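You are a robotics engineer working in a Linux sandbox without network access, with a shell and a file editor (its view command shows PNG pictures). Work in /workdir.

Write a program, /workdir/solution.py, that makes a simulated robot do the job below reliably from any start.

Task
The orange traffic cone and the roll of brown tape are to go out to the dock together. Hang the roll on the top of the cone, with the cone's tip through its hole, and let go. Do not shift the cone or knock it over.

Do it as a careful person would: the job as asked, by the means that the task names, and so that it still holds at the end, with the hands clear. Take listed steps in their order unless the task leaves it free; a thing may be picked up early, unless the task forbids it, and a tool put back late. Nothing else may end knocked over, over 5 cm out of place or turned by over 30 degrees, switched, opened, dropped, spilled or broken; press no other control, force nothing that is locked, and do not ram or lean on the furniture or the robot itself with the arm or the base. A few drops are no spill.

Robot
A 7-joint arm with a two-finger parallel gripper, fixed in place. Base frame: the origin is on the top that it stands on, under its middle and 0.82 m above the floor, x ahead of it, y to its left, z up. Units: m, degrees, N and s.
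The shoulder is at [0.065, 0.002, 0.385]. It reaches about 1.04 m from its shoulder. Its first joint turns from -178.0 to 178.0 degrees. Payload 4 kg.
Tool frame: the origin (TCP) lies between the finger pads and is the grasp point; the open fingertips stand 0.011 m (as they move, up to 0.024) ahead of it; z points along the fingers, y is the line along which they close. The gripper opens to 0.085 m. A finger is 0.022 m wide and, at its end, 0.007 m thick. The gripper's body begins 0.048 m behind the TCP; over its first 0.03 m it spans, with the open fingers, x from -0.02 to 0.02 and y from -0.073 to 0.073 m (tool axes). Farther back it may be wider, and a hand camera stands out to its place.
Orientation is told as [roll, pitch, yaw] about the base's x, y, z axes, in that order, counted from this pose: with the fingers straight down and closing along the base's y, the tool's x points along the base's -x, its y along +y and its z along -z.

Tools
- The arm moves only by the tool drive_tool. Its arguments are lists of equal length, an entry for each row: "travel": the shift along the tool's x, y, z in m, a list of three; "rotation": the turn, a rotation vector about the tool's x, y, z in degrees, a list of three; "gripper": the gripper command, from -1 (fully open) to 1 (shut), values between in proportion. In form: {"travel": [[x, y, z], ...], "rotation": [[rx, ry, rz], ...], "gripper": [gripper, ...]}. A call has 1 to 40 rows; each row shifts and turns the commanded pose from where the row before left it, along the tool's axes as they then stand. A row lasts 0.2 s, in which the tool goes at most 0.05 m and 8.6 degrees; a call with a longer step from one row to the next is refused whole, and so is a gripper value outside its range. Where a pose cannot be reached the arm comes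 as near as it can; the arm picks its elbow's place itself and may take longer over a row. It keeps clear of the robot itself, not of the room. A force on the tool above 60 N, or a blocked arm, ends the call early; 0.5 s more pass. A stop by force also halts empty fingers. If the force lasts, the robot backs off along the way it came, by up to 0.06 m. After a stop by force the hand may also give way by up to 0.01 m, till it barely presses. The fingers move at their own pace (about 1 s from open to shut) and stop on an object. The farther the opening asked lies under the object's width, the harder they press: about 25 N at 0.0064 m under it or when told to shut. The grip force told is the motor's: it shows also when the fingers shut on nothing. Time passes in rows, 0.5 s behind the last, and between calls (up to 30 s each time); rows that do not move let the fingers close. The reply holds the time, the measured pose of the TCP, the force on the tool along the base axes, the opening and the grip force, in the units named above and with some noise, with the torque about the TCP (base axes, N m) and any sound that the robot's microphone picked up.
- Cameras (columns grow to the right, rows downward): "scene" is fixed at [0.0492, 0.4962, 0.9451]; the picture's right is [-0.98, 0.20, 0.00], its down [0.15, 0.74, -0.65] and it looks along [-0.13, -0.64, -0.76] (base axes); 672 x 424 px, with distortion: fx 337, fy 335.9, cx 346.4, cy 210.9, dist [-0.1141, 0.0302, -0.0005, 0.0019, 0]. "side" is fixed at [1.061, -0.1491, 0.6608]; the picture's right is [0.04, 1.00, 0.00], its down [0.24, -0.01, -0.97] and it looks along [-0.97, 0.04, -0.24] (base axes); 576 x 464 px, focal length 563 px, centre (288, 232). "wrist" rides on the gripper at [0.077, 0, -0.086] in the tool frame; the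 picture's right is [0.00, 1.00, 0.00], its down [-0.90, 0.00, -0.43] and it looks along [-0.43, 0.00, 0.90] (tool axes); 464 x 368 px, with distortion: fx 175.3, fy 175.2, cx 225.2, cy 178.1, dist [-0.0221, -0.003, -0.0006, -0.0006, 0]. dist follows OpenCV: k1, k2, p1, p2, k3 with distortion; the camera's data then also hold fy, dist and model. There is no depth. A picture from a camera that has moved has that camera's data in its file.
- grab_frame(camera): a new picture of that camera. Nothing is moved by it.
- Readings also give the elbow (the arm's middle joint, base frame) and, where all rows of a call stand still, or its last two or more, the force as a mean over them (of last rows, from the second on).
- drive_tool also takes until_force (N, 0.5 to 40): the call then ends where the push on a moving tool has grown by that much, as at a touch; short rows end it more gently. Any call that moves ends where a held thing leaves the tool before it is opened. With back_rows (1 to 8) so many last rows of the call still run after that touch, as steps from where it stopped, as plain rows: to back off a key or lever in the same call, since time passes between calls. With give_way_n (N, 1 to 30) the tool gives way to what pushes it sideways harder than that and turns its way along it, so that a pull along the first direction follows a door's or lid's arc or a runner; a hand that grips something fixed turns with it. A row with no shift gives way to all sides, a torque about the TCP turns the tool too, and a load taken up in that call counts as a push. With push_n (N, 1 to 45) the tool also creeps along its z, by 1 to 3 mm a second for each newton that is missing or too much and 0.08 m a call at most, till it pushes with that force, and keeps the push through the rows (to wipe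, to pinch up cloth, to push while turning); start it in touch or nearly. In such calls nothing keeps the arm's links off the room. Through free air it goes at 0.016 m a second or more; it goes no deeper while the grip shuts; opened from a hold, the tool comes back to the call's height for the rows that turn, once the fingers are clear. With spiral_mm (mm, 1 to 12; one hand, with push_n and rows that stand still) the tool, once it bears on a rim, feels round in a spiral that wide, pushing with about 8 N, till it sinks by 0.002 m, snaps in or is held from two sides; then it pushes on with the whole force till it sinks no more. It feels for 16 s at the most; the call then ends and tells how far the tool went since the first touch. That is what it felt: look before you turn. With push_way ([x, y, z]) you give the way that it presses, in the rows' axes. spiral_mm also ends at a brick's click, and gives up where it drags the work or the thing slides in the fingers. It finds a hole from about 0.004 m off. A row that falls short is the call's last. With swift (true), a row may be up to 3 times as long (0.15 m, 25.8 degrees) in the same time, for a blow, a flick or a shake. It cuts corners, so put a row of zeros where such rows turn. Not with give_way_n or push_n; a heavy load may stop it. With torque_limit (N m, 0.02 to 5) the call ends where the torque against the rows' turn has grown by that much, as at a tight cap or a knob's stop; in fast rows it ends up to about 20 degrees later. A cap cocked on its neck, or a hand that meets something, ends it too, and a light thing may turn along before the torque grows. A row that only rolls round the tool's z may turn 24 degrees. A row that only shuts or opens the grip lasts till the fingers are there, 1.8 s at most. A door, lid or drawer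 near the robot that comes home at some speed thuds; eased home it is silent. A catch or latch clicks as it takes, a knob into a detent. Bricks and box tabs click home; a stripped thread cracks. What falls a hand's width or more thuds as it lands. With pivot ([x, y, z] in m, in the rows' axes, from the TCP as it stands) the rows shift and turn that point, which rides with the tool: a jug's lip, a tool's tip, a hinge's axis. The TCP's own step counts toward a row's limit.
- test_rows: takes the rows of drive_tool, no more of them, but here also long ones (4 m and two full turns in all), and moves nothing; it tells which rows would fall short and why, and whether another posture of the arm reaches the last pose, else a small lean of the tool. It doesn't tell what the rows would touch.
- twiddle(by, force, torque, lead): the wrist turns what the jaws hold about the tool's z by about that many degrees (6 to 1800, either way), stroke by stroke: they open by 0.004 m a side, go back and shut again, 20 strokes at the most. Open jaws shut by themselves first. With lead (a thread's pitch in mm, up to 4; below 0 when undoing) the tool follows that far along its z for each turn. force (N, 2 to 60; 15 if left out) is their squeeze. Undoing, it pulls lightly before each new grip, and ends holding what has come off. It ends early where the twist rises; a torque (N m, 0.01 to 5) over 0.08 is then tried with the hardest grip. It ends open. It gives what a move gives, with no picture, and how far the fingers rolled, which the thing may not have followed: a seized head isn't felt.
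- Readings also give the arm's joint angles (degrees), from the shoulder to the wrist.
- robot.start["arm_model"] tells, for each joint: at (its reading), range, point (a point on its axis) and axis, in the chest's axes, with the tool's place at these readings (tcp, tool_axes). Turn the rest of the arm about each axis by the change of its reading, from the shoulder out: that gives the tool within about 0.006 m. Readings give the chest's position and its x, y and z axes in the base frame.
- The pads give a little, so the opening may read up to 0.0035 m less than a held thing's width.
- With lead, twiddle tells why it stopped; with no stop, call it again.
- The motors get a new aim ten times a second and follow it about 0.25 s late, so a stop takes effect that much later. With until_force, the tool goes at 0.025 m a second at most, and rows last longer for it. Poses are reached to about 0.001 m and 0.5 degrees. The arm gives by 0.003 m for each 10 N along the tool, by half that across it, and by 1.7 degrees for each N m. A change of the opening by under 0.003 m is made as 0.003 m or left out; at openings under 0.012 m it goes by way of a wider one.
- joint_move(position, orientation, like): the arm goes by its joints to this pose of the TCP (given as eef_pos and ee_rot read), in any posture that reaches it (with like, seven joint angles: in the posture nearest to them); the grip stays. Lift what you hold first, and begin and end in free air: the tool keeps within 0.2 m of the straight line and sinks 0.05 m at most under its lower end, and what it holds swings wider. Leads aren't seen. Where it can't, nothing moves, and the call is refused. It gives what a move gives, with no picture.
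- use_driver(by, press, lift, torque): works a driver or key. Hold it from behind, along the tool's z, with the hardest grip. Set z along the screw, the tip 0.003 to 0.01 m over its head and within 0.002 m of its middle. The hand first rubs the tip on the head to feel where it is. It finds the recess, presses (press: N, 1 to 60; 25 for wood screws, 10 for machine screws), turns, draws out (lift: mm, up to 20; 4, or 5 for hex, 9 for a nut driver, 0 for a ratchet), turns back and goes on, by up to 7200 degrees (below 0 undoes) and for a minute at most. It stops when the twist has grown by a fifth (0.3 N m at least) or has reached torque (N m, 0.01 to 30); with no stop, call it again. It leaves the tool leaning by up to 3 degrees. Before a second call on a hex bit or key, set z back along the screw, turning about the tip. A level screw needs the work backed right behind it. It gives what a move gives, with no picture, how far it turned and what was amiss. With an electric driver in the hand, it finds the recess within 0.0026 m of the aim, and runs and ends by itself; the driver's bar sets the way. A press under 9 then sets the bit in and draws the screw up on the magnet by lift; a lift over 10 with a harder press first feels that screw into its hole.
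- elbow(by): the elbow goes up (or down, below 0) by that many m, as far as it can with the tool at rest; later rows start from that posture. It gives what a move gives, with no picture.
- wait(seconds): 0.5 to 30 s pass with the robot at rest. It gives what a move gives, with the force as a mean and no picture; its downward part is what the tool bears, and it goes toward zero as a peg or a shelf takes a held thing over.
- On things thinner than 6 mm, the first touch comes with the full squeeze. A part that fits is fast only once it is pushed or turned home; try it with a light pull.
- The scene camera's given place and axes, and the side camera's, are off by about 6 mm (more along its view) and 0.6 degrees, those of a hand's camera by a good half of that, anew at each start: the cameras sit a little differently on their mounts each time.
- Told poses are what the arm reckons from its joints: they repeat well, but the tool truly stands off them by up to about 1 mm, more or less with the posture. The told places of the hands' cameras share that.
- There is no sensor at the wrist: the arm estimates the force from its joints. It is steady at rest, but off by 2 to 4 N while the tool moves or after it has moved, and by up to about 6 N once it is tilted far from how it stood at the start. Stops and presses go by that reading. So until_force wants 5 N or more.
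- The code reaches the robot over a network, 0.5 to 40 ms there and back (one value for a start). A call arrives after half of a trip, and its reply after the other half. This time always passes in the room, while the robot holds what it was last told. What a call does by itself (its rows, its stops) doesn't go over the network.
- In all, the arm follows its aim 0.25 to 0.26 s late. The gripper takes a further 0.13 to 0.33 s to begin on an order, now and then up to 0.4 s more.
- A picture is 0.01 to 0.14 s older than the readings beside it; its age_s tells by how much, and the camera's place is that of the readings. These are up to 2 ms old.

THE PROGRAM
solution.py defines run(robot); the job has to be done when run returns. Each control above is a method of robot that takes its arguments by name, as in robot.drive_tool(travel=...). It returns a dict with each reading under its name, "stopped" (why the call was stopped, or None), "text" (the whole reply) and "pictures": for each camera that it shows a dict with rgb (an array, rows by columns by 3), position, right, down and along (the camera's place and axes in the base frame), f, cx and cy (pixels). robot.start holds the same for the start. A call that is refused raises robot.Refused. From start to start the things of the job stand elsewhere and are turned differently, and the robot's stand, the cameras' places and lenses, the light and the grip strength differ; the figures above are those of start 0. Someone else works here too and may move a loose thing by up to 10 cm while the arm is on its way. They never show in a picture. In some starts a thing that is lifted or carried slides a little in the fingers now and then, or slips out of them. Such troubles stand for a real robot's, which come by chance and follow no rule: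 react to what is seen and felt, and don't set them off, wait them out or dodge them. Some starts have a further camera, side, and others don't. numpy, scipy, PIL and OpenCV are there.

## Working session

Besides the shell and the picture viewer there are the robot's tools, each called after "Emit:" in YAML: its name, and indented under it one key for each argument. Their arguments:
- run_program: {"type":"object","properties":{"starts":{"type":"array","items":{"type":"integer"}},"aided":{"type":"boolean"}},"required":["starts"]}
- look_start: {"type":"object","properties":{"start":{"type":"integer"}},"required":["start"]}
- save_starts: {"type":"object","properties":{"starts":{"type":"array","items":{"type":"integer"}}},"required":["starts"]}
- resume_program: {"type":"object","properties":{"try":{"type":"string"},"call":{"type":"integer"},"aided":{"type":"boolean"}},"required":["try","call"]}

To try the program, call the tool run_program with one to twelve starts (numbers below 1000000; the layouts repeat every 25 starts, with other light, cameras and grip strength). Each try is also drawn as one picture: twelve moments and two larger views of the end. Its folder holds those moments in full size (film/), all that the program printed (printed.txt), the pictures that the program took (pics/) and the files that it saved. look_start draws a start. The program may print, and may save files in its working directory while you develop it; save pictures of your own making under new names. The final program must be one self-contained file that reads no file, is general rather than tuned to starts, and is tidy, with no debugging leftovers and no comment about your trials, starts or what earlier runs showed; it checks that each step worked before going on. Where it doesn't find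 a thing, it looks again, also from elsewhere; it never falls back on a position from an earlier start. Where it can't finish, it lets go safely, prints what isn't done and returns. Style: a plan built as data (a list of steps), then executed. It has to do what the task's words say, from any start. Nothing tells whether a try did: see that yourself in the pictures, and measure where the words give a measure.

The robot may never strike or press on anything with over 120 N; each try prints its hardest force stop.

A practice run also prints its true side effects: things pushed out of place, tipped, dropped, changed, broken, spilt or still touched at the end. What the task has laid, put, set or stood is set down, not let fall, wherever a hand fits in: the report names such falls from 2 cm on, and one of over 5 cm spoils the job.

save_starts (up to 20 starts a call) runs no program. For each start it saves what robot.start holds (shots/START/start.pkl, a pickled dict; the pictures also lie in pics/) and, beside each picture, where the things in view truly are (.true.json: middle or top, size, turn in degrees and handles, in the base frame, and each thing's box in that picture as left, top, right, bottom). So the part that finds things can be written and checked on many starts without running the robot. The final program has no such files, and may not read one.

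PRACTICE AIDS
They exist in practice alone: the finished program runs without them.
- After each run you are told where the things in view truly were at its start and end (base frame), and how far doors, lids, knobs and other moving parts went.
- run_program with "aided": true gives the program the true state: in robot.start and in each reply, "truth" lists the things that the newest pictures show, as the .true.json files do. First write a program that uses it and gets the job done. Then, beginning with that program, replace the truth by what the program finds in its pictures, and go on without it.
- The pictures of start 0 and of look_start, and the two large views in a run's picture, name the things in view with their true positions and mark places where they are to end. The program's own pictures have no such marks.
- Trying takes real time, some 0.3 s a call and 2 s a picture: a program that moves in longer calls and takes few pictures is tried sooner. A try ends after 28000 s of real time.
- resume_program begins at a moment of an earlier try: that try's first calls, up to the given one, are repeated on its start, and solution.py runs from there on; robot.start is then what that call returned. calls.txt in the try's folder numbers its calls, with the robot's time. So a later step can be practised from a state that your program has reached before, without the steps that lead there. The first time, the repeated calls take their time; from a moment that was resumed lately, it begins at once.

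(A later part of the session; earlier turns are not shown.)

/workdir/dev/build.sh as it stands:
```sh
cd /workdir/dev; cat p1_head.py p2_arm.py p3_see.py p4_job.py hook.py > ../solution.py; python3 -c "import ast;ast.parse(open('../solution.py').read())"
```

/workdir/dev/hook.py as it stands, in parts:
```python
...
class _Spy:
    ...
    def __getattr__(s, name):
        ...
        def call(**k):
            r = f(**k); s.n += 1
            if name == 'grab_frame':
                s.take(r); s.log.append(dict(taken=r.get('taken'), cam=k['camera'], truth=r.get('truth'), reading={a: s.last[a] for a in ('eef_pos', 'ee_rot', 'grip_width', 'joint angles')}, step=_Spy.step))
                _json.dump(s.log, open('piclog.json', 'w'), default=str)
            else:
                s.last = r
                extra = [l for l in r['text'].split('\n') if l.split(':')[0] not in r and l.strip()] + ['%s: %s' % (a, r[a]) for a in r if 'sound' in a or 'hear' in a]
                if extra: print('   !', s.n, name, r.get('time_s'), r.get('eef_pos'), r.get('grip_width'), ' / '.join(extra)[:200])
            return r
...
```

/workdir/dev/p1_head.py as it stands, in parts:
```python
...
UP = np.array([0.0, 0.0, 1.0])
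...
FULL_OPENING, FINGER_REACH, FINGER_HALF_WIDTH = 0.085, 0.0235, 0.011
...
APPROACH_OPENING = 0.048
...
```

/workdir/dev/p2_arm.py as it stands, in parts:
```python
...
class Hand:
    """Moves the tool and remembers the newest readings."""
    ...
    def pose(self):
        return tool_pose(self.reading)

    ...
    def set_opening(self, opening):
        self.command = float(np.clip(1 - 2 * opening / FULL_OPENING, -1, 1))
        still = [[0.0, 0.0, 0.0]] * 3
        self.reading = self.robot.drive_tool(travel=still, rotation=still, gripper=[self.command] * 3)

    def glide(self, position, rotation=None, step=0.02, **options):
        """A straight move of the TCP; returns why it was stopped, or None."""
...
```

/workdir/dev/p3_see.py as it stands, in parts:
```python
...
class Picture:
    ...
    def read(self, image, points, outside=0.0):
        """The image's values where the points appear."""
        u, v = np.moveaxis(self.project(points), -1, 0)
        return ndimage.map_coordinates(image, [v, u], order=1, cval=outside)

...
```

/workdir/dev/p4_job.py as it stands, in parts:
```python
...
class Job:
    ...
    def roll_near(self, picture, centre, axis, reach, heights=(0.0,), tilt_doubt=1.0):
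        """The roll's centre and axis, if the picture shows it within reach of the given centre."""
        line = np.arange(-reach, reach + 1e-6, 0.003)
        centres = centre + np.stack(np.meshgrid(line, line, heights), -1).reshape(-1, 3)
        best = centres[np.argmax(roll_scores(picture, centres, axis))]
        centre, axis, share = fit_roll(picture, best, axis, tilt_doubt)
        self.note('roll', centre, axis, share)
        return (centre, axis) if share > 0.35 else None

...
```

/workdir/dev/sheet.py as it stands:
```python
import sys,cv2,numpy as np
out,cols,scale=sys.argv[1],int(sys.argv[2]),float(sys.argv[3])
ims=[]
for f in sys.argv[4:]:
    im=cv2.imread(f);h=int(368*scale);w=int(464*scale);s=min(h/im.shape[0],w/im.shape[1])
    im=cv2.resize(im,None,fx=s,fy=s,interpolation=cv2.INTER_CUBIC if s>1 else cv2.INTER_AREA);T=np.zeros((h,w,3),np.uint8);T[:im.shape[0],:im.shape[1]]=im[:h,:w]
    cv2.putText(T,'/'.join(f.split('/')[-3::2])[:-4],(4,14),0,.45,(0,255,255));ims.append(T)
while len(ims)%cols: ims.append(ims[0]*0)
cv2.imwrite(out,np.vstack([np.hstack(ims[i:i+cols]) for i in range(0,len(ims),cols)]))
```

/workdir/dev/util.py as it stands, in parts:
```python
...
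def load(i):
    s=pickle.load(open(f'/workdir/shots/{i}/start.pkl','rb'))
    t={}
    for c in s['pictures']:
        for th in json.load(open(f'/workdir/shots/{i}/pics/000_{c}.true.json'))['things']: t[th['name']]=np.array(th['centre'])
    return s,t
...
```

Emit:
run_program:
  starts: [1,0,15]
  aided: true

```text
start 1: the program ran to its end; ended at 58 s after 50 calls; force stops 0; side effects: none; picture: runs/006_start1/film.png
truly, at the start (base frame, m): tape roll middle [0.705, 0.32, 0.024], turned 87.0 degrees; traffic cone middle [0.353, -0.006, 0.23], turned -176.0 degrees
truly, at the end (base frame, m): tape roll middle [0.351, -0.005, 0.43], turned 77.0 degrees; traffic cone middle [0.353, -0.006, 0.23], turned -176.0 degrees
   11 survey 1.2725 [0.707 0.322] 
   11 grasp [ 0.8348 -0.5506  0.    ] 1 30.0 [ 0.0651 27.153   0.1602] [ 28.0767  60.559   28.5023  66.8514 -63.8919  48.5236  80.2651] 
   15 roll 0.7 w 0.0484 ERR [-2.  -0.5 -1.9] tilt 0/0 true [0.705 0.32  0.024]
   17 roll 1.0 w 0.0484 ERR [-16.8  -4.1  -0.2] tilt 1/0 true [0.801 0.338 0.024]
straddle its wall: the fingers did not come down on both sides of the wall
   18 grasp [-0.9488  0.3158  0.    ] -1 30.0 [ 0.0676 20.4535  0.0552] [ 28.4813  66.1676  30.7325  53.4704 -63.2899  60.0514  84.5211] 
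   21 roll 0.6444 w 0.0484 ERR [-0.8 -2.4 -0.8] tilt 0/0 true [0.801 0.338 0.024]
   23 roll 0.7222 w 0.0484 ERR [-1.1 -2.1  1. ] tilt 0/0 true [0.801 0.338 0.024]
   25 roll 0.6556 w 0.0484 ERR [-1.2 -2.1 -0.1] tilt 0/0 true [0.801 0.338 0.024]
   30 roll 0.4667 w 0.0213 ERR [-0.9 -2.2  0. ] tilt 1/0 true [0.8   0.338 0.124]
   30 place [-0.9397  0.342   0.    ] [ 0.0783 19.3592  0.316 ] [ 19.1588 -21.7716  54.167   92.9744 -12.936   97.6408  94.4327] 
   36 roll 0.4556 w 0.0213 ERR [-2.4 -1.   0.2] tilt 6/5 true [ 0.316 -0.125  0.535]
   36 cone 0.3392 [ 0.354 -0.006] [ 0.3513 -0.0062] 89 [-0.6123  0.1777] ERR [-1.7 -0.2]
   39 roll 0.4778 w 0.0213 ERR [-2.6 -0.8  0.2] tilt 6/5 true [ 0.35  -0.003  0.502]
   39 cone [ 0.3506 -0.0069] 50 [-0.0417  0.1454] ERR [-2.4 -0.9]
   42 roll 0.4222 w 0.0213 ERR [-1.6 -1.4 -0. ] tilt 6/5 true [ 0.349 -0.004  0.47 ]
   42 cone [ 0.3504 -0.0071] 47 [-0.1191  0.1148] ERR [-2.6 -1.1]
   45 lowered [ 0.0002 -0.0001  0.0001] [-1.6  0.  -1.1] None roll-cone [-4.  2.] z 0.444 tilt 5 cone [ 0.353 -0.006] 0
   47 open [-1.6  0.6 -0.9] 0.0255 roll-cone [-2.  1.] z 0.43 tilt 5 cone [ 0.353 -0.006] 0
   50 roll 0.7222 w 0.0255 ERR [-2.  -0.9 -0.6] tilt 3/5 true [ 0.351 -0.005  0.43 ]
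Done: the roll hangs on the cone.

start 0: the program ran to its end; ended at 75 s after 65 calls; force stops 0; side effects: none; picture: runs/006_start0/film.png
truly, at the start (base frame, m): tape roll middle [0.036, 0.255, 0.024], turned 81.0 degrees; traffic cone middle [0.131, -0.396, 0.23], turned 1.0 degrees
truly, at the end (base frame, m): tape roll middle [0.129, -0.398, 0.43], turned -179.0 degrees; traffic cone middle [0.131, -0.396, 0.23], turned 1.0 degrees
find the roll: it found no way there; nothing moved
find the roll: it found no way there; nothing moved
find the roll: it found no way there; nothing moved
   26 survey 1.4669 [0.035 0.245] 
   26 grasp [-0.6638  0.7479  0.    ] 1 30.0 [ 0.0379 28.8945  2.4632] [ 42.0053  58.9529 -61.591  115.6406  31.7128  53.9364 101.4927] 
   30 roll 0.5667 w 0.0484 ERR [ 3.3 -1.6 -1.1] tilt 0/0 true [0.036 0.255 0.024]
   32 roll 0.7222 w 0.0484 ERR [ 3.4 -1.6 -1. ] tilt 0/0 true [0.036 0.255 0.024]
   34 roll 0.5222 w 0.0484 ERR [ 3.4 -1.4  0.4] tilt 1/0 true [0.036 0.255 0.024]
   40 roll 0.4556 w 0.0232 ERR [ 3.3 -1.9  0.2] tilt 2/0 true [0.038 0.29  0.122]
   40 place [-0.766  -0.6428  0.    ] [ 0.0639 30.5383  0.4909] [-11.9813 -30.8919  71.3515  83.5279   7.4703  86.4617  40.629 ] 
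   48 roll 0.4556 w 0.0232 ERR [ 0.7  3.4 -1.3] tilt 5/5 true [ 0.02  -0.331  0.536]
   48 cone 0.5472 [ 0.132 -0.392] [ 0.1291 -0.3914] 78 [-0.4493  0.148 ] ERR [-1.9  4.6]
   51 roll 0.4111 w 0.0232 ERR [ 0.5  4.1 -1.3] tilt 7/6 true [ 0.126 -0.397  0.502]
   51 cone [ 0.1298 -0.3917] 47 [-0.166   0.2116] ERR [-1.2  4.3]
   54 roll 0.4 w 0.0232 ERR [ 0.3  4.  -1.6] tilt 6/5 true [ 0.127 -0.399  0.47 ]
   54 cone [ 0.1298 -0.3924] 47 [-0.1705  0.1841] ERR [-1.2  3.6]
   57 lowered [ 0.0003  0.0005 -0.0002] [ 3.3  0.8 -3.5] None roll-cone [-4. -2.] z 0.445 tilt 6 cone [ 0.131 -0.396] 0
   59 open [ 0.  -0.5 -1.5] 0.0276 roll-cone [-2. -2.] z 0.43 tilt 6 cone [ 0.131 -0.396] 0
   62 roll 0.6889 w 0.0276 ERR [-1.1  4.5 -0.8] tilt 3/6 true [ 0.129 -0.398  0.43 ]
Done: the roll hangs on the cone.

start 15: the program ran to its end; ended at 66 s after 52 calls; force stops 0; side effects: none; picture: runs/006_start15/film.png
truly, at the start (base frame, m): tape roll middle [0.894, 0.09, 0.024], turned 25.0 degrees; traffic cone middle [0.503, 0.128, 0.23], turned -98.0 degrees
truly, at the end (base frame, m): tape roll middle [0.501, 0.129, 0.43], turned 23.0 degrees; traffic cone middle [0.503, 0.128, 0.23], turned -98.0 degrees
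   11 survey 0.8802 [0.896 0.098] 
   17 survey 1.0897 [0.889 0.098] 
   17 grasp [-0.6638  0.7479  0.    ] -1 30.0 [ 0.0645 16.112   0.5861] [ -4.6921  69.0904 -20.9775  44.7903  -0.3393  44.438   42.683 ] 
   23 roll 0.5111 w 0.0483 ERR [-0.6  1.7 -7.2] tilt 1/0 true [0.894 0.09  0.024]
   25 roll 0.5889 w 0.0483 ERR [-0.4  1.6  1.9] tilt 1/0 true [0.894 0.09  0.024]
   27 roll 0.5333 w 0.0483 ERR [-0.8  1.5  0.1] tilt 0/0 true [0.894 0.09  0.024]
   32 roll 0.4 w 0.0216 ERR [ 0.1  0.5 -0.2] tilt 2/0 true [0.892 0.093 0.125]
   32 place [-0.766   0.6428  0.    ] [ 0.0737 38.1783  0.2842] [ -7.2914 -16.0197  -3.2188  97.9892 -20.187   73.9133  47.1769] 
   38 roll 0.4778 w 0.0216 ERR [-0.8  1.1 -0.8] tilt 5/4 true [0.421 0.053 0.536]
   38 cone 0.2222 [0.506 0.136] [0.5017 0.1308] 69 [-0.4099  0.1795] ERR [-1.3  2.8]
   41 roll 0.4889 w 0.0212 ERR [-0.7  1.4 -0.3] tilt 7/6 true [0.5   0.131 0.499]
   41 cone [0.5007 0.1311] 51 [-0.1315  0.3284] ERR [-2.3  3.1]
   44 roll 0.4333 w 0.0212 ERR [-0.8  0.6 -0.8] tilt 6/5 true [0.499 0.133 0.47 ]
   44 cone [0.5002 0.1297] 48 [-0.1434  0.1886] ERR [-2.8  1.7]
   47 lowered [-0.     -0.0006 -0.0002] [ 3.8 -1.2 -2.1] None roll-cone [-4.  3.] z 0.445 tilt 6 cone [0.503 0.128] 0
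   49 open [ 1.6  1.  -0.9] 0.0256 roll-cone [-2.  1.] z 0.43 tilt 5 cone [0.503 0.128] 0
   52 roll 0.6778 w 0.0256 ERR [-2.9  2.8  0. ] tilt 1/5 true [0.501 0.129 0.43 ]
Done: the roll hangs on the cone.
```

View /workdir/runs/006_start0/film.png

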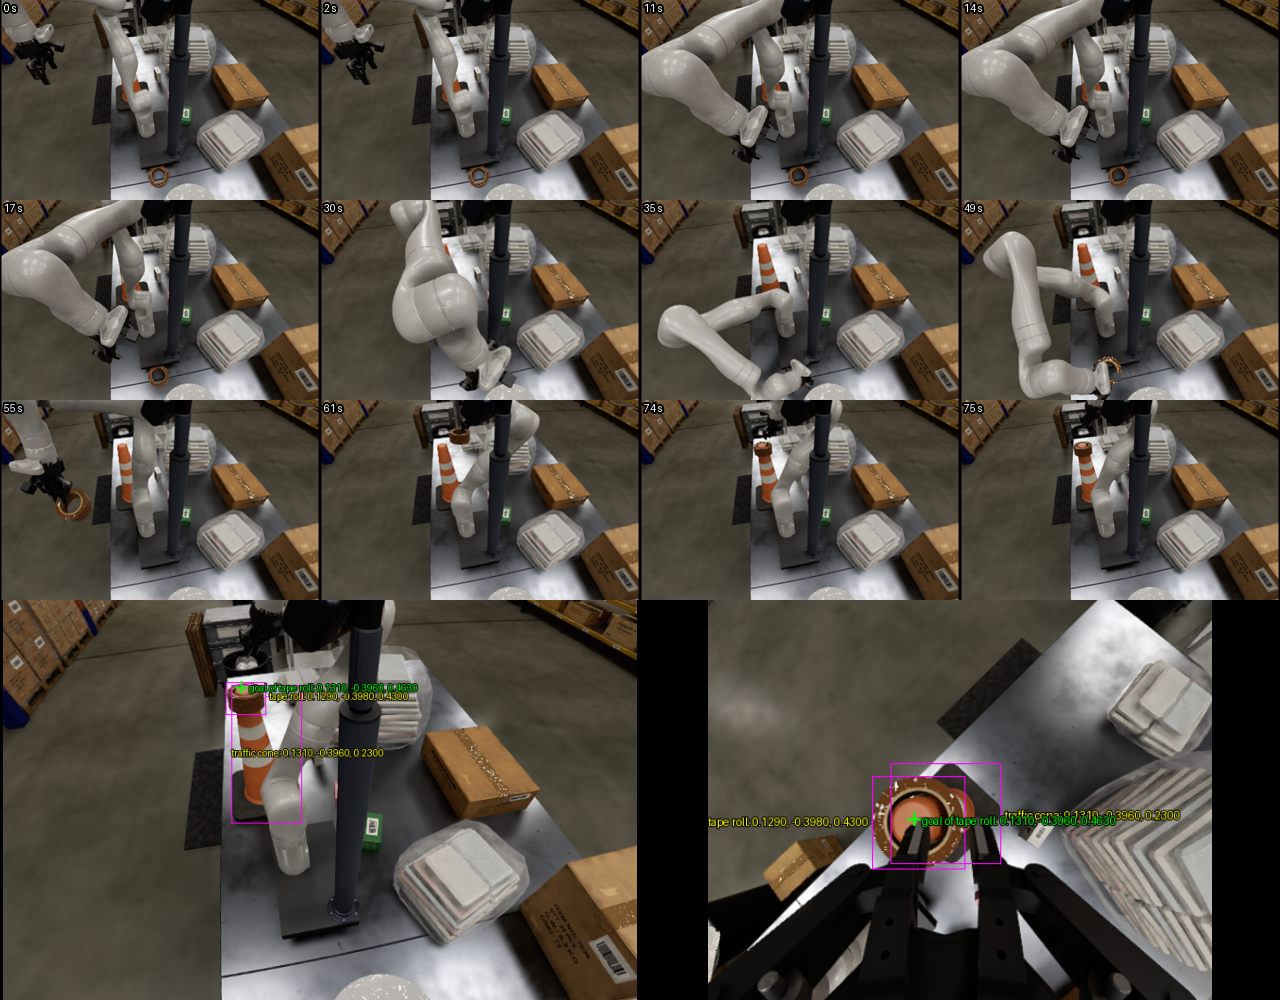

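```bash
cd /workdir/dev; python3 - <<'E'
s=open('hook.py').read()
s=s.replace("            r = f(**k); s.n += 1\n","""            try: r = f(**k); s.n += 1
            except s.Refused:
                print('   REFUSED', name, s.last['eef_pos'], s.last['joint angles'], '->', {a: np.round(b, 3).tolist() for a, b in k.items()}); raise
            if name == 'joint_move':
                d = np.abs(np.array(k['like']) - r['joint angles']).max(); dt = r['time_s'] - s.last['time_s']
                if d > 6: print('   OFF', s.n, np.round(k['like']), r['joint angles'], 'from', s.last['joint angles'])
""")
open('hook.py','w').write(s)
s=open('p4_job.py').read()
s=s.replace("if share > 0.35","if share > 0.28")
open('p4_job.py','w').write(s)
E
sh build.sh
```

```text
(no output)
```

Emit:
run_program:
  starts: [25,4,13,11,6,12]
  aided: true

```text
start 25: the program ran to its end; ended at 67 s after 50 calls; force stops 0; side effects: none; picture: runs/007_start25/film.png
truly, at the start (base frame, m): tape roll middle [0.036, 0.255, 0.024], turned 81.0 degrees; traffic cone middle [0.131, -0.396, 0.23], turned 1.0 degrees
truly, at the end (base frame, m): tape roll middle [0.129, -0.397, 0.43], turned 180.0 degrees; traffic cone middle [0.131, -0.396, 0.23], turned 1.0 degrees
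   13 survey 1.3287 [0.035 0.245] 
   13 grasp [-0.6638  0.7479  0.    ] 1 30.0 [ 0.0379 28.8471  2.4696] [ 43.1468  57.0019 -58.7623 115.6825  28.7797  52.5273 104.6411] 
   17 roll 0.6111 w 0.0484 ERR [-0.1 -2.   2.3] tilt 0/0 true [0.036 0.255 0.024]
   19 roll 0.7111 w 0.0484 ERR [-0.2 -1.3 -0.6] tilt 0/0 true [0.036 0.255 0.024]
   21 roll 0.7 w 0.0484 ERR [-0.  -1.   0.3] tilt 1/0 true [0.036 0.255 0.024]
   27 roll 0.5 w 0.0236 ERR [-0.6 -1.  -0.4] tilt 2/0 true [0.034 0.29  0.122]
   27 place [-0.766  -0.6428  0.    ] [ 0.0631 31.2464  0.4852] [-12.7131 -25.6976  76.109   83.7728  -0.3586  85.7536  49.2236] 
   36 roll 0.4778 w 0.0236 ERR [-0.3 -0.4  0.2] tilt 5/5 true [ 0.043 -0.332  0.535]
   36 cone 0.2609 [ 0.136 -0.396] [ 0.1313 -0.3956] 69 [-0.2216  0.1744] ERR [0.3 0.4]
   39 roll 0.4556 w 0.0236 ERR [0.4 0.  0.2] tilt 6/5 true [ 0.128 -0.398  0.502]
   39 cone [ 0.13   -0.3958] 48 [-0.0671  0.1292] ERR [-1.   0.2]
   42 roll 0.4667 w 0.0236 ERR [ 0.3  0.4 -0.3] tilt 5/5 true [ 0.128 -0.398  0.471]
   42 cone [ 0.1305 -0.3959] 48 [-0.1424  0.1438] ERR [-0.5  0.1]
   45 lowered [ 0.0001 -0.0002  0.0005] [-0.1  1.5 -3.2] None roll-cone [-3. -2.] z 0.445 tilt 6 cone [ 0.131 -0.396] 0
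   47 open [ 0.8  1.2 -0.3] 0.0276 roll-cone [-2. -2.] z 0.429 tilt 5 cone [ 0.131 -0.396] 0
   50 roll 0.6889 w 0.028 ERR [ 0.7  0.3 -1.3] tilt 3/4 true [ 0.129 -0.397  0.43 ]
Done: the roll hangs on the cone.

start 4: the program ran to its end; ended at 52 s after 42 calls; force stops 0; side effects: none; picture: runs/007_start4/film.png
truly, at the start (base frame, m): tape roll middle [-0.004, -0.366, 0.024], turned 64.0 degrees; traffic cone middle [0.317, 0.167, 0.23], turned 40.0 degrees
truly, at the end (base frame, m): tape roll middle [0.314, 0.168, 0.431], turned -42.0 degrees; traffic cone middle [0.317, 0.167, 0.23], turned 40.0 degrees
   10 survey 1.3999 [-0.007 -0.371] 
   10 grasp [-0.5506 -0.8348  0.    ] -1 30.0 [ 0.0915 34.2498  0.1811] [ -76.6199   47.0783   13.8166   95.5462   16.5411   57.5757 -136.9719] 
   14 roll 0.7111 w 0.0482 ERR [-2.9 -4.2 -0.3] tilt 1/0 true [-0.004 -0.366  0.024]
   16 roll 0.6556 w 0.0482 ERR [-2.7 -4.2  0.7] tilt 1/0 true [-0.004 -0.366  0.024]
   18 roll 0.5667 w 0.0482 ERR [-2.6 -4.4  0.8] tilt 1/0 true [-0.004 -0.366  0.024]
   23 roll 0.4111 w 0.0216 ERR [-2.3 -3.4 -1.7] tilt 2/0 true [-0.008 -0.371  0.125]
   23 place [-0.766   0.6428  0.    ] [ 0.0612 26.9186  0.5138] [ 42.2588 -37.7105  -6.5771 105.2482   3.8578  82.9024  -7.3482] 
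   28 roll 0.4889 w 0.0216 ERR [-2.3  4.   0.2] tilt 5/4 true [0.225 0.101 0.536]
   28 cone 0.2843 [0.314 0.169] [0.3163 0.171 ] 73 [0.1466 0.1399] ERR [-0.7  4. ]
   31 roll 0.5556 w 0.0216 ERR [-1.8  4.2 -0.4] tilt 6/6 true [0.315 0.17  0.503]
   31 cone [0.3143 0.1721] 50 [-0.0438  0.362 ] ERR [-2.7  5.1]
   34 roll 0.5333 w 0.0216 ERR [-2.   3.9  0.2] tilt 5/6 true [0.314 0.171 0.47 ]
   34 cone [0.3133 0.1726] 51 [-0.0645  0.3037] ERR [-3.7  5.6]
   37 lowered [ 0.0004 -0.0006  0.0001] [ 0.3 -2.4 -0.1] None roll-cone [-4.  3.] z 0.444 tilt 7 cone [0.317 0.167] 0
   39 open [ 0.3 -0.8  1.3] 0.0259 roll-cone [-3.  1.] z 0.431 tilt 6 cone [0.317 0.167] 0
   42 roll 0.7 w 0.0259 ERR [-2.   5.2 -1.3] tilt 2/6 true [0.314 0.168 0.431]
Done: the roll hangs on the cone.

start 13: the program ran to its end; ended at 52 s after 36 calls; force stops 0; side effects: bag roll is still touched; picture: runs/007_start13/film.png
truly, at the start (base frame, m): tape roll middle [0.054, -0.286, 0.024], turned 69.0 degrees; traffic cone middle [0.417, 0.311, 0.23], turned 110.0 degrees
truly, at the end (base frame, m): tape roll middle [0.054, -0.286, 0.024], turned 69.0 degrees; traffic cone middle [0.417, 0.311, 0.23], turned 110.0 degrees; film roll middle [-0.116, -0.437, 0.169], turned -42.0 degrees; bagged bundle middle [0.403, -0.474, 0.1], turned -25.0 degrees; tea box middle [0.438, -0.155, 0.035], turned 25.0 degrees
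   OFF 5 [-12.   2.   6.  76.  -5. 104. 138.] [-6.1, 2.0, 12.6, 76.5, -5.4, 104.1, 138.7] from [34.7, 3.5, 3.6, 68.0, -0.2, 108.5, 148.8]
   OFF 6 [-59.   1.   9.  85. -10. 100. 128.] [-31.4, 0.1, 36.6, 85.5, -10.0, 99.5, 127.8] from [-6.1, 2.0, 12.6, 76.5, -5.4, 104.1, 138.7]
   OFF 7 [-106.   -0.   11.   93.  -15.   95.  117.] [-78.4, -1.4, 38.3, 93.7, -14.5, 95.0, 116.5] from [-31.4, 0.1, 36.6, 85.5, -10.0, 99.5, 127.8]
   12 survey 1.5408 [ 0.056 -0.287] 
   12 grasp [ 0.9488 -0.3158 -0.    ] 1 30.0 [ 0.0915 15.1234  0.2616] [-101.5675   44.4516  -14.9336  104.2602    0.4457   60.6969  159.3953] 
   16 roll 0.7333 w 0.0484 ERR [ 1.  -0.7  4.8] tilt 0/0 true [ 0.054 -0.286  0.024]
   18 roll 0.7333 w 0.0484 ERR [ 0.8 -0.7 -0. ] tilt 0/0 true [ 0.054 -0.286  0.024]
straddle its wall: the fingers did not come down on both sides of the wall
   20 grasp [ 0.8348 -0.5506  0.    ] 1 30.0 [ 0.0915 22.9902  0.0257] [-109.9005   44.7732  -18.916   105.1205   -1.6982   58.0833  150.9159] 
   23 roll 0.7222 w 0.0484 ERR [ 0.9 -0.8  0.1] tilt 0/0 true [ 0.054 -0.286  0.024]
straddle its wall: the fingers did not come down on both sides of the wall
   25 grasp [ 0.6638 -0.7479  0.    ] 1 30.0 [ 0.0915 25.3018  0.0269] [-114.2052   43.5801  -16.9199  107.4849   -8.422    54.2832  147.2681] 
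reach over the roll: the arm was stopped on its way
   27 grasp [ 0.6638 -0.7479  0.    ] 1 30.0 [ 0.0915 32.5766  0.0318] [-119.25     45.168   -24.6877  107.2788   -2.2752   53.7813  140.9689] 
reach over the roll: the arm was stopped on its way
   29 grasp [ 0.6638 -0.7479  0.    ] 1 30.0 [ 0.0915 37.4318  0.035 ] [-122.5859   46.5832  -30.002   107.1449    2.1893   53.7559  136.4086] 
   OFF 31 [-123.   47.  -30.  107.    2.   54.  136.] [-117.3, 44.9, -23.9, 106.3, -3.5, 55.3, 144.1] from [-117.1, 44.8, -23.6, 106.3, -3.8, 55.4, 144.5]
reach over the roll: the arm was stopped on its way
   31 grasp [ 0.8348 -0.5506  0.    ] 1 30.0 [ 0.0915 28.4535  0.022 ] [-113.791    46.108   -25.0683  104.9266    2.9336   58.1227  146.0872] 
   34 roll 0.7111 w 0.0484 ERR [ 0.9 -0.8 -0.1] tilt 0/0 true [ 0.054 -0.286  0.024]
straddle its wall: the fingers did not come down on both sides of the wall
Not done: the roll does not hang on the cone.

start 11: the program ran to its end; ended at 18 s after 30 calls; force stops 0; side effects: none; picture: runs/007_start11/film.png
truly, at the start (base frame, m): tape roll middle [0.309, 0.643, 0.024], turned -119.0 degrees; traffic cone middle [0.223, 0.215, 0.23], turned -103.0 degrees
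truly, at the end (base frame, m): tape roll middle [0.309, 0.643, 0.024], turned -119.0 degrees; traffic cone middle [0.223, 0.215, 0.23], turned -103.0 degrees
   REFUSED joint_move [-0.089, 0.3655, 0.5951] [154.5, 22.2, 76.6, 57.1, -24.0, 115.4, 90.3] -> {'position': [-0.049, 0.357, 0.55], 'orientation': [-27.994, 28.807, -58.856], 'like': [117.946, 1.367, 44.557, 92.015, -40.047, 91.2, 55.784]}
find the roll: it found no way there; nothing moved
   REFUSED joint_move [-0.089, 0.3655, 0.5951] [154.5, 22.2, 76.6, 57.1, -24.0, 115.4, 90.3] -> {'position': [-0.093, 0.372, 0.549], 'orientation': [-27.424, 36.152, -55.499], 'like': [104.852, 0.966, 25.723, 95.48, -44.937, 83.16, 59.927]}
find the roll: it found no way there; nothing moved
   REFUSED joint_move [-0.089, 0.3655, 0.5951] [154.5, 22.2, 76.6, 57.1, -24.0, 115.4, 90.3] -> {'position': [-0.062, 0.36, 0.587], 'orientation': [-27.017, 42.932, -50.649], 'like': [109.749, 0.007, 39.701, 93.032, -48.98, 92.615, 70.311]}
find the roll: it found no way there; nothing moved
   REFUSED joint_move [-0.089, 0.3655, 0.5951] [154.5, 22.2, 76.6, 57.1, -24.0, 115.4, 90.3] -> {'position': [-0.065, 0.389, 0.601], 'orientation': [-10.295, 27.169, -41.534], 'like': [142.44, 5.433, 63.602, 74.784, -33.622, 96.41, 56.072]}
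find the roll: it found no way there; nothing moved
   REFUSED joint_move [-0.089, 0.3655, 0.5951] [154.5, 22.2, 76.6, 57.1, -24.0, 115.4, 90.3] -> {'position': [-0.08, 0.37, 0.585], 'orientation': [-20.449, 35.449, -51.805], 'like': [119.916, -2.198, 37.806, 88.946, -38.16, 84.954, 53.566]}
find the roll: it found no way there; nothing moved
   REFUSED joint_move [-0.089, 0.3655, 0.5951] [154.5, 22.2, 76.6, 57.1, -24.0, 115.4, 90.3] -> {'position': [0.016, 0.327, 0.625], 'orientation': [14.219, 38.422, -16.008], 'like': [118.593, -16.717, 38.392, 90.196, -25.097, 82.993, 78.109]}
find the roll: it found no way there; nothing moved
Not done: the roll does not hang on the cone.

start 6: the program ran to its end; ended at 144 s after 115 calls; force stops 0; side effects: table tape tipped; picture: runs/007_start6/film.png
truly, at the start (base frame, m): tape roll middle [0.557, -0.461, 0.024], turned -64.0 degrees; traffic cone middle [0.407, -0.161, 0.23], turned 135.0 degrees
truly, at the end (base frame, m): tape roll middle [0.409, -0.159, 0.431], turned -44.0 degrees; traffic cone middle [0.407, -0.161, 0.23], turned 135.0 degrees
-1.5] tilt 1/0 true [ 0.543 -0.536  0.024]
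   40 roll 0.5889 w 0.048 ERR [-2.8  4.8  1. ] tilt 0/0 true [ 0.543 -0.536  0.024]
   42 roll 0.5778 w 0.048 ERR [-2.9  4.4  0.2] tilt 0/0 true [ 0.543 -0.536  0.024]
lift the roll: the roll slipped out of the fingers
   58 survey 1.2529 [ 0.525 -0.574] 
   58 grasp [ 0.7479  0.6638 -0.    ] -1 30.0 [ 0.0865 32.5733  0.1758] [-45.9748  53.7541   2.4984  77.5733  -4.0877  18.7037   2.0654] 
   62 roll 0.4667 w 0.048 ERR [-1.5  3.8 -0.1] tilt 0/0 true [ 0.522 -0.577  0.024]
   64 roll 0.5111 w 0.048 ERR [-1.4  4.   0.1] tilt 0/0 true [ 0.522 -0.577  0.024]
   66 roll 0.4778 w 0.048 ERR [-1.5  4.   0.3] tilt 0/0 true [ 0.522 -0.577  0.024]
   71 roll 0.3667 w 0.023 ERR [-1.9  3.8 -0.6] tilt 2/0 true [ 0.522 -0.573  0.125]
   71 place [0.342  0.9397 0.    ] [ 0.0609 34.3967  0.2865] [-12.0017 -25.3597  -7.11   102.3559  10.0371  75.8349 -17.9479] 
   ! 73 joint_move 91.4 [0.617, -0.2022, 0.4823] 0.0 heard: thud
carry the roll to the cone: the roll slipped out of the fingers
   83 survey 1.3303 [ 0.735 -0.168] 
   83 grasp [ 0.5506  0.8348 -0.    ] -1 30.0 [ 0.0915 33.9548  0.1576] [  1.0999  52.8731   9.751   80.2081  18.5712  22.0643 -46.0507] 
   87 roll 0.6333 w 0.0484 ERR [-2.3  3.8 -0.7] tilt 0/180 true [ 0.731 -0.171  0.024]
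   89 roll 0.5889 w 0.0484 ERR [-2.3  4.1  0.6] tilt 0/180 true [ 0.731 -0.171  0.024]
   91 roll 0.5778 w 0.0484 ERR [-2.6  3.8  0.1] tilt 0/180 true [ 0.731 -0.171  0.024]
   96 roll 0.4556 w 0.023 ERR [-2.7  3.5  0.4] tilt 1/180 true [ 0.729 -0.167  0.123]
   96 place [0.6428 0.766  0.    ] [ 0.0764 31.4992  0.2527] [  4.0312 -13.6402 -11.2452  95.8071  24.5365  85.5008 -56.7407] 
   101 roll 0.4 w 0.0222 ERR [-1.5  4.  -0.1] tilt 8/173 true [ 0.328 -0.085  0.534]
   101 cone 0.4348 [ 0.408 -0.16 ] [ 0.4059 -0.1568] 76 [-0.3684  0.0513] ERR [-1.1  4.2]
   104 roll 0.4667 w 0.0222 ERR [-1.9  4.4  0.7] tilt 6/174 true [ 0.409 -0.159  0.5  ]
   104 cone [ 0.4052 -0.1569] 44 [-0.146   0.2266] ERR [-1.8  4.1]
   107 roll 0.4556 w 0.0222 ERR [-2.   3.7 -0.1] tilt 6/174 true [ 0.409 -0.158  0.47 ]
   107 cone [ 0.4053 -0.1566] 43 [-0.1037  0.2833] ERR [-1.7  4.4]
   110 lowered [-0.0002 -0.0005 -0.0008] [-0.3 -0.1 -1. ] None roll-cone [3. 3.] z 0.443 tilt 174 cone [ 0.407 -0.161] 0
   112 open [-0.2  0.2  0.1] 0.0261 roll-cone [2. 2.] z 0.431 tilt 174 cone [ 0.407 -0.161] 0
   115 roll 0.7444 w 0.0261 ERR [-1.9  4.4 -0.7] tilt 4/174 true [ 0.409 -0.159  0.431]
Done: the roll hangs on the cone.

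start 12: the program ran to its end; ended at 106 s after 84 calls; force stops 0; side effects: none; picture: runs/007_start12/film.png
truly, at the start (base frame, m): tape roll middle [0.87, 0.104, 0.024], turned -133.0 degrees; traffic cone middle [0.535, 0.126, 0.23], turned -170.0 degrees
truly, at the end (base frame, m): tape roll middle [0.535, 0.124, 0.43], turned -162.0 degrees; traffic cone middle [0.535, 0.126, 0.23], turned -170.0 degrees
   11 survey 0.7541 [0.875 0.098] 
   17 survey 0.7073 [0.875 0.105] 
   24 survey 0.6118 [0.882 0.098] 
   31 survey 1.0297 [0.882 0.105] 
   40 survey 0.5133 [ 0.168 -0.21 ] 
   50 survey 1.5081 [0.875 0.105] 
   50 grasp [ 0.2009 -0.9796  0.    ] 1 30.0 [ 0.0694 18.3521  0.1925] [ -8.8968  69.3992 -33.4535  49.1285  38.4031  39.1331  -8.9819] 
   56 roll 0.6667 w 0.0484 ERR [ 4.5  1.4 -2.4] tilt 0/0 true [0.87  0.104 0.024]
   58 roll 0.6778 w 0.0484 ERR [4.6 1.1 2.3] tilt 0/0 true [0.87  0.104 0.024]
   60 roll 0.5889 w 0.0484 ERR [ 4.1  0.9 -0. ] tilt 0/0 true [0.87  0.104 0.024]
   65 roll 0.4444 w 0.0224 ERR [ 4.5  0.7 -0.8] tilt 2/1 true [0.875 0.103 0.125]
   65 place [-0.5   -0.866  0.   ] [ 0.0762 36.6356  0.2817] [ -7.0046 -12.6512 -31.2267  94.409   10.4599  69.4515 -42.0896] 
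   70 roll 0.4889 w 0.0224 ERR [ 4.2 -1.   0.4] tilt 6/5 true [0.428 0.164 0.535]
   70 cone 0.2784 [0.545 0.123] [0.5409 0.1251] 74 [-0.5541  0.1311] ERR [ 5.9 -0.9]
   73 roll 0.4667 w 0.0224 ERR [ 4.9 -1.5  0.3] tilt 6/6 true [0.534 0.124 0.502]
   73 cone [0.5392 0.1246] 56 [0.1266 0.3205] ERR [ 4.2 -1.4]
   76 roll 0.4889 w 0.0224 ERR [ 4.8 -1.9  0.7] tilt 7/6 true [0.532 0.123 0.47 ]
   76 cone [0.5386 0.124 ] 56 [-0.0028  0.1922] ERR [ 3.6 -2. ]
   79 lowered [ 0.0005  0.0003 -0.0004] [-0.7  2.  -0.8] None roll-cone [-2. -3.] z 0.443 tilt 5 cone [0.535 0.126] 0
   81 open [-2.8 -1.5  1.8] 0.0264 roll-cone [-1. -3.] z 0.43 tilt 6 cone [0.535 0.126] 0
   84 roll 0.6667 w 0.0264 ERR [ 4.  -2.5  1. ] tilt 2/5 true [0.535 0.124 0.43 ]
Done: the roll hangs on the cone.
```

```bash
cd /workdir; head -22 runs/007_start6/printed.txt | cut -c1-200; sed -n 14,46p runs/007_start6/calls.txt | tr '\n' ';'; python3 - <<'E'
import json
L=json.load(open('/workdir/runs/007_start6/piclog.json'))
print(L[3]['taken'],[ (t['name']) for t in L[3]['truth']])
E
python3 dev/sheet.py /tmp/a.png 4 0.9 $(ls runs/007_start13/film/*.png | sed -n '3p;5p;8p;12p') $(ls runs/007_start13/pics/*wrist.png | sed -n '2,5p') $(ls runs/007_start12/pics/*wrist.png | sed -n '2,5p'); ls runs/007_start13/film | head -3
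```

```text
   11 survey 1.3191 [ 0.56  -0.462] 
   11 grasp [-0.7479 -0.6638  0.    ] 1 30.0 [ 0.0771 39.7339  0.3244] [-49.0473  48.2718  -4.7509  91.6744  23.2406  10.9204 -23.2466] 
   15 roll 0.6556 w 0.0484 ERR [-1.8  4.9 -3.5] tilt 0/0 true [ 0.557 -0.461  0.024]
   17 roll 0.6889 w 0.0484 ERR [-2.5  4.7  0.6] tilt 0/0 true [ 0.557 -0.461  0.024]
   19 roll 0.6444 w 0.0484 ERR [-2.5  4.8  0.5] tilt 0/0 true [ 0.557 -0.461  0.024]
lift the roll: the roll slipped out of the fingers
   34 survey 1.3954 [ 0.546 -0.532] 
   34 grasp [-0.7479 -0.6638  0.    ] 1 30.0 [ 0.0915 34.5728  0.1457] [-53.7016  52.2352  -2.7636  81.5417   0.1718  16.2897   4.0731] 
   38 roll 0.6 w 0.048 ERR [-2.8  4.6 -1.5] tilt 1/0 true [ 0.543 -0.536  0.024]
   40 roll 0.5889 w 0.048 ERR [-2.8  4.8  1. ] tilt 0/0 true [ 0.543 -0.536  0.024]
   42 roll 0.5778 w 0.048 ERR [-2.9  4.4  0.2] tilt 0/0 true [ 0.543 -0.536  0.024]
lift the roll: the roll slipped out of the fingers
   58 survey 1.2529 [ 0.525 -0.574] 
   58 grasp [ 0.7479  0.6638 -0.    ] -1 30.0 [ 0.0865 32.5733  0.1758] [-45.9748  53.7541   2.4984  77.5733  -4.0877  18.7037   2.0654] 
   62 roll 0.4667 w 0.048 ERR [-1.5  3.8 -0.1] tilt 0/0 true [ 0.522 -0.577  0.024]
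   64 roll 0.5111 w 0.048 ERR [-1.4  4.   0.1] tilt 0/0 true [ 0.522 -0.577  0.024]
   66 roll 0.4778 w 0.048 ERR [-1.5  4.   0.3] tilt 0/0 true [ 0.522 -0.577  0.024]
   71 roll 0.3667 w 0.023 ERR [-1.9  3.8 -0.6] tilt 2/0 true [ 0.522 -0.573  0.125]
   71 place [0.342  0.9397 0.    ] [ 0.0609 34.3967  0.2865] [-12.0017 -25.3597  -7.11   102.3559  10.0371  75.8349 -17.9479] 
   ! 73 joint_move 91.4 [0.617, -0.2022, 0.4823] 0.0 heard: thud
carry the roll to the cone: the roll slipped out of the fingers
   83 survey 1.3303 [ 0.735 -0.168] 
14 20.0 s joint_move;15 20.0 s grab_frame;16 21.5 s drive_tool;17 21.5 s grab_frame;18 23.6 s drive_tool;19 23.6 s grab_frame;20 24.5 s drive_tool;21 26.5 s drive_tool;22 27.4 s drive_tool;23 29.2 s drive_tool;24 31.7 s drive_tool;25 31.8 s grab_frame;26 31.8 s grab_frame;27 31.9 s grab_frame;28 35.8 s joint_move;29 37.8 s joint_move;30 37.8 s grab_frame;31 39.0 s drive_tool;32 39.0 s grab_frame;33 40.3 s drive_tool;34 40.4 s grab_frame;35 42.7 s drive_tool;36 45.6 s joint_move;37 47.4 s joint_move;38 47.4 s grab_frame;39 48.9 s drive_tool;40 48.9 s grab_frame;41 51.2 s drive_tool;42 51.2 s grab_frame;43 52.0 s drive_tool;44 53.7 s drive_tool;45 55.2 s drive_tool;46 56.9 s drive_tool; ['tape roll', 'traffic cone']
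00_0s.png
01_2s.png
02_9s.png
```

View /tmp/a.png

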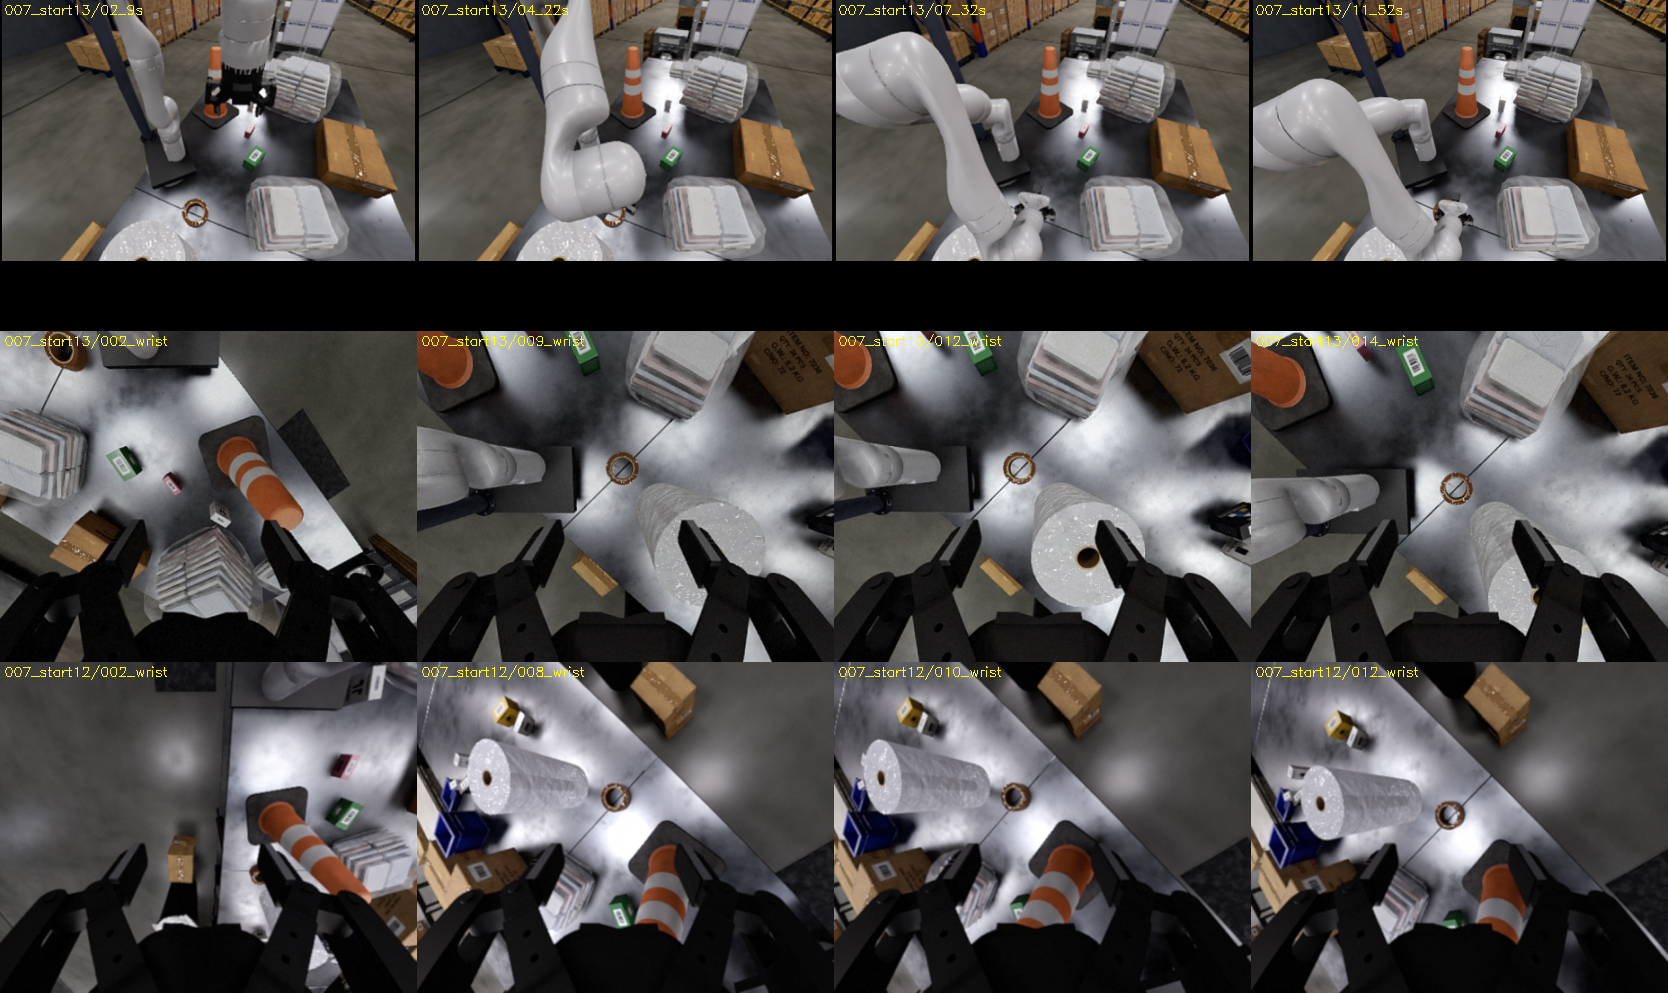

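```bash
cd /workdir/dev; cat > x3.py <<'E'

def run(robot):
    h=Hand(robot,None,None);h.command=1-2*APPROACH_OPENING/FULL_OPENING
    def truth(tag,cams=('wrist',)):
        T={}
        for c in cams:
            r=robot.grab_frame(camera=c)
            T.update({t['name']:t for t in r['truth']})
        r=h.reading;p,R=h.pose;t=T['tape roll']
        print(tag,r['time_s'],r['eef_pos'],'F',r['ft_force'],'w',r['grip_width'],r['gripper_force'],(r['stopped'] or '')[:30],t['centre'],t['tilt'],'inhand',(R.T@(np.array(t['centre'])-p)*1e3).round(1))
    truth('start')
    h.glide(h.pose[0]-UP*DEEP)
    h.set_opening(0);truth('shut')
    for k in range(9):
        h.glide(h.pose[0]+UP*.012,step=.012);truth('up')
E
(cat p1_head.py p2_arm.py x3.py; echo DEEP=0) > ../solution.py
```

```text
(no output)
```

Emit:
resume_program:
  try: "007_start6"
  call: 20
  aided: true

```text
start 6: the program ran to its end; ended at 36 s after 22 calls; force stops 0; side effects: none; picture: runs/008_start6/film.png
truly, at the start (base frame, m): tape roll middle [0.557, -0.461, 0.024], turned -64.0 degrees; traffic cone middle [0.407, -0.161, 0.23], turned 135.0 degrees
truly, at the end (base frame, m): tape roll middle [0.541, -0.541, 0.024], turned -88.0 degrees; traffic cone middle [0.407, -0.161, 0.23], turned 135.0 degrees; film roll middle [0.933, -0.594, 0.17], turned 45.0 degrees
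start 24.5 [0.5158, -0.4809, 0.0575] F [-0.6, -0.2, -0.7] w 0.0484 0.1  [0.557, -0.461, 0.024] 0 inhand [ -6.1 -44.2  34.9]
shut 27.2 [0.5157, -0.4814, 0.0583] F [-1.4, -1.2, 0.9] w 0.0226 36.9  [0.553, -0.458, 0.024] 0 inhand [-10.8 -43.8  32.9]
up 28.3 [0.5167, -0.4809, 0.0696] F [-1.1, -0.2, -3.1] w 0.0226 36.4  [0.554, -0.457, 0.036] 1 inhand [-11.  -43.9  32.3]
up 29.0 [0.5154, -0.4806, 0.0815] F [-0.4, 0.1, -2.5] w 0.0226 36.9  [0.553, -0.458, 0.048] 1 inhand [ -9.9 -43.2  32.9]
up 29.8 [0.5154, -0.4817, 0.0933] F [0.4, 0.6, -3.3] w 0.0226 36.7  [0.553, -0.458, 0.06] 1 inhand [-10.6 -43.9  32.3]
up 30.5 [0.5155, -0.4812, 0.1057] F [-0.9, 0.8, -3.1] w 0.0226 36.8  [0.553, -0.458, 0.072] 1 inhand [-10.4 -43.6  32.8]
up 31.6 [0.516, -0.4807, 0.1182] F [-0.7, -0.1, -1.3] w 0.0 17.4 stopped in row 1: the held thi [0.541, -0.542, 0.024] 0 inhand [  6.6  21.9 112.8]
up 32.5 [0.5163, -0.4806, 0.1302] F [-0.6, 0.3, -0.7] w 0.0 21.2  [0.541, -0.541, 0.024] 0 inhand [ -0.2  21.5 122.8]
up 33.6 [0.5158, -0.481, 0.1422] F [0.0, -0.7, -1.4] w 0.0 21.1  [0.541, -0.541, 0.024] 0 inhand [ -6.2  20.9 133.2]
up 34.6 [0.5156, -0.4809, 0.1545] F [0.1, -0.7, -2.0] w 0.0 21.4  [0.541, -0.541, 0.024] 0 inhand [-12.2  20.7 143.9]
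up 35.5 [0.5157, -0.4804, 0.1663] F [-0.1, -0.4, -1.8] w 0.0 21.0  [0.541, -0.541, 0.024] 0 inhand [-17.9  21.2 154.2]
```

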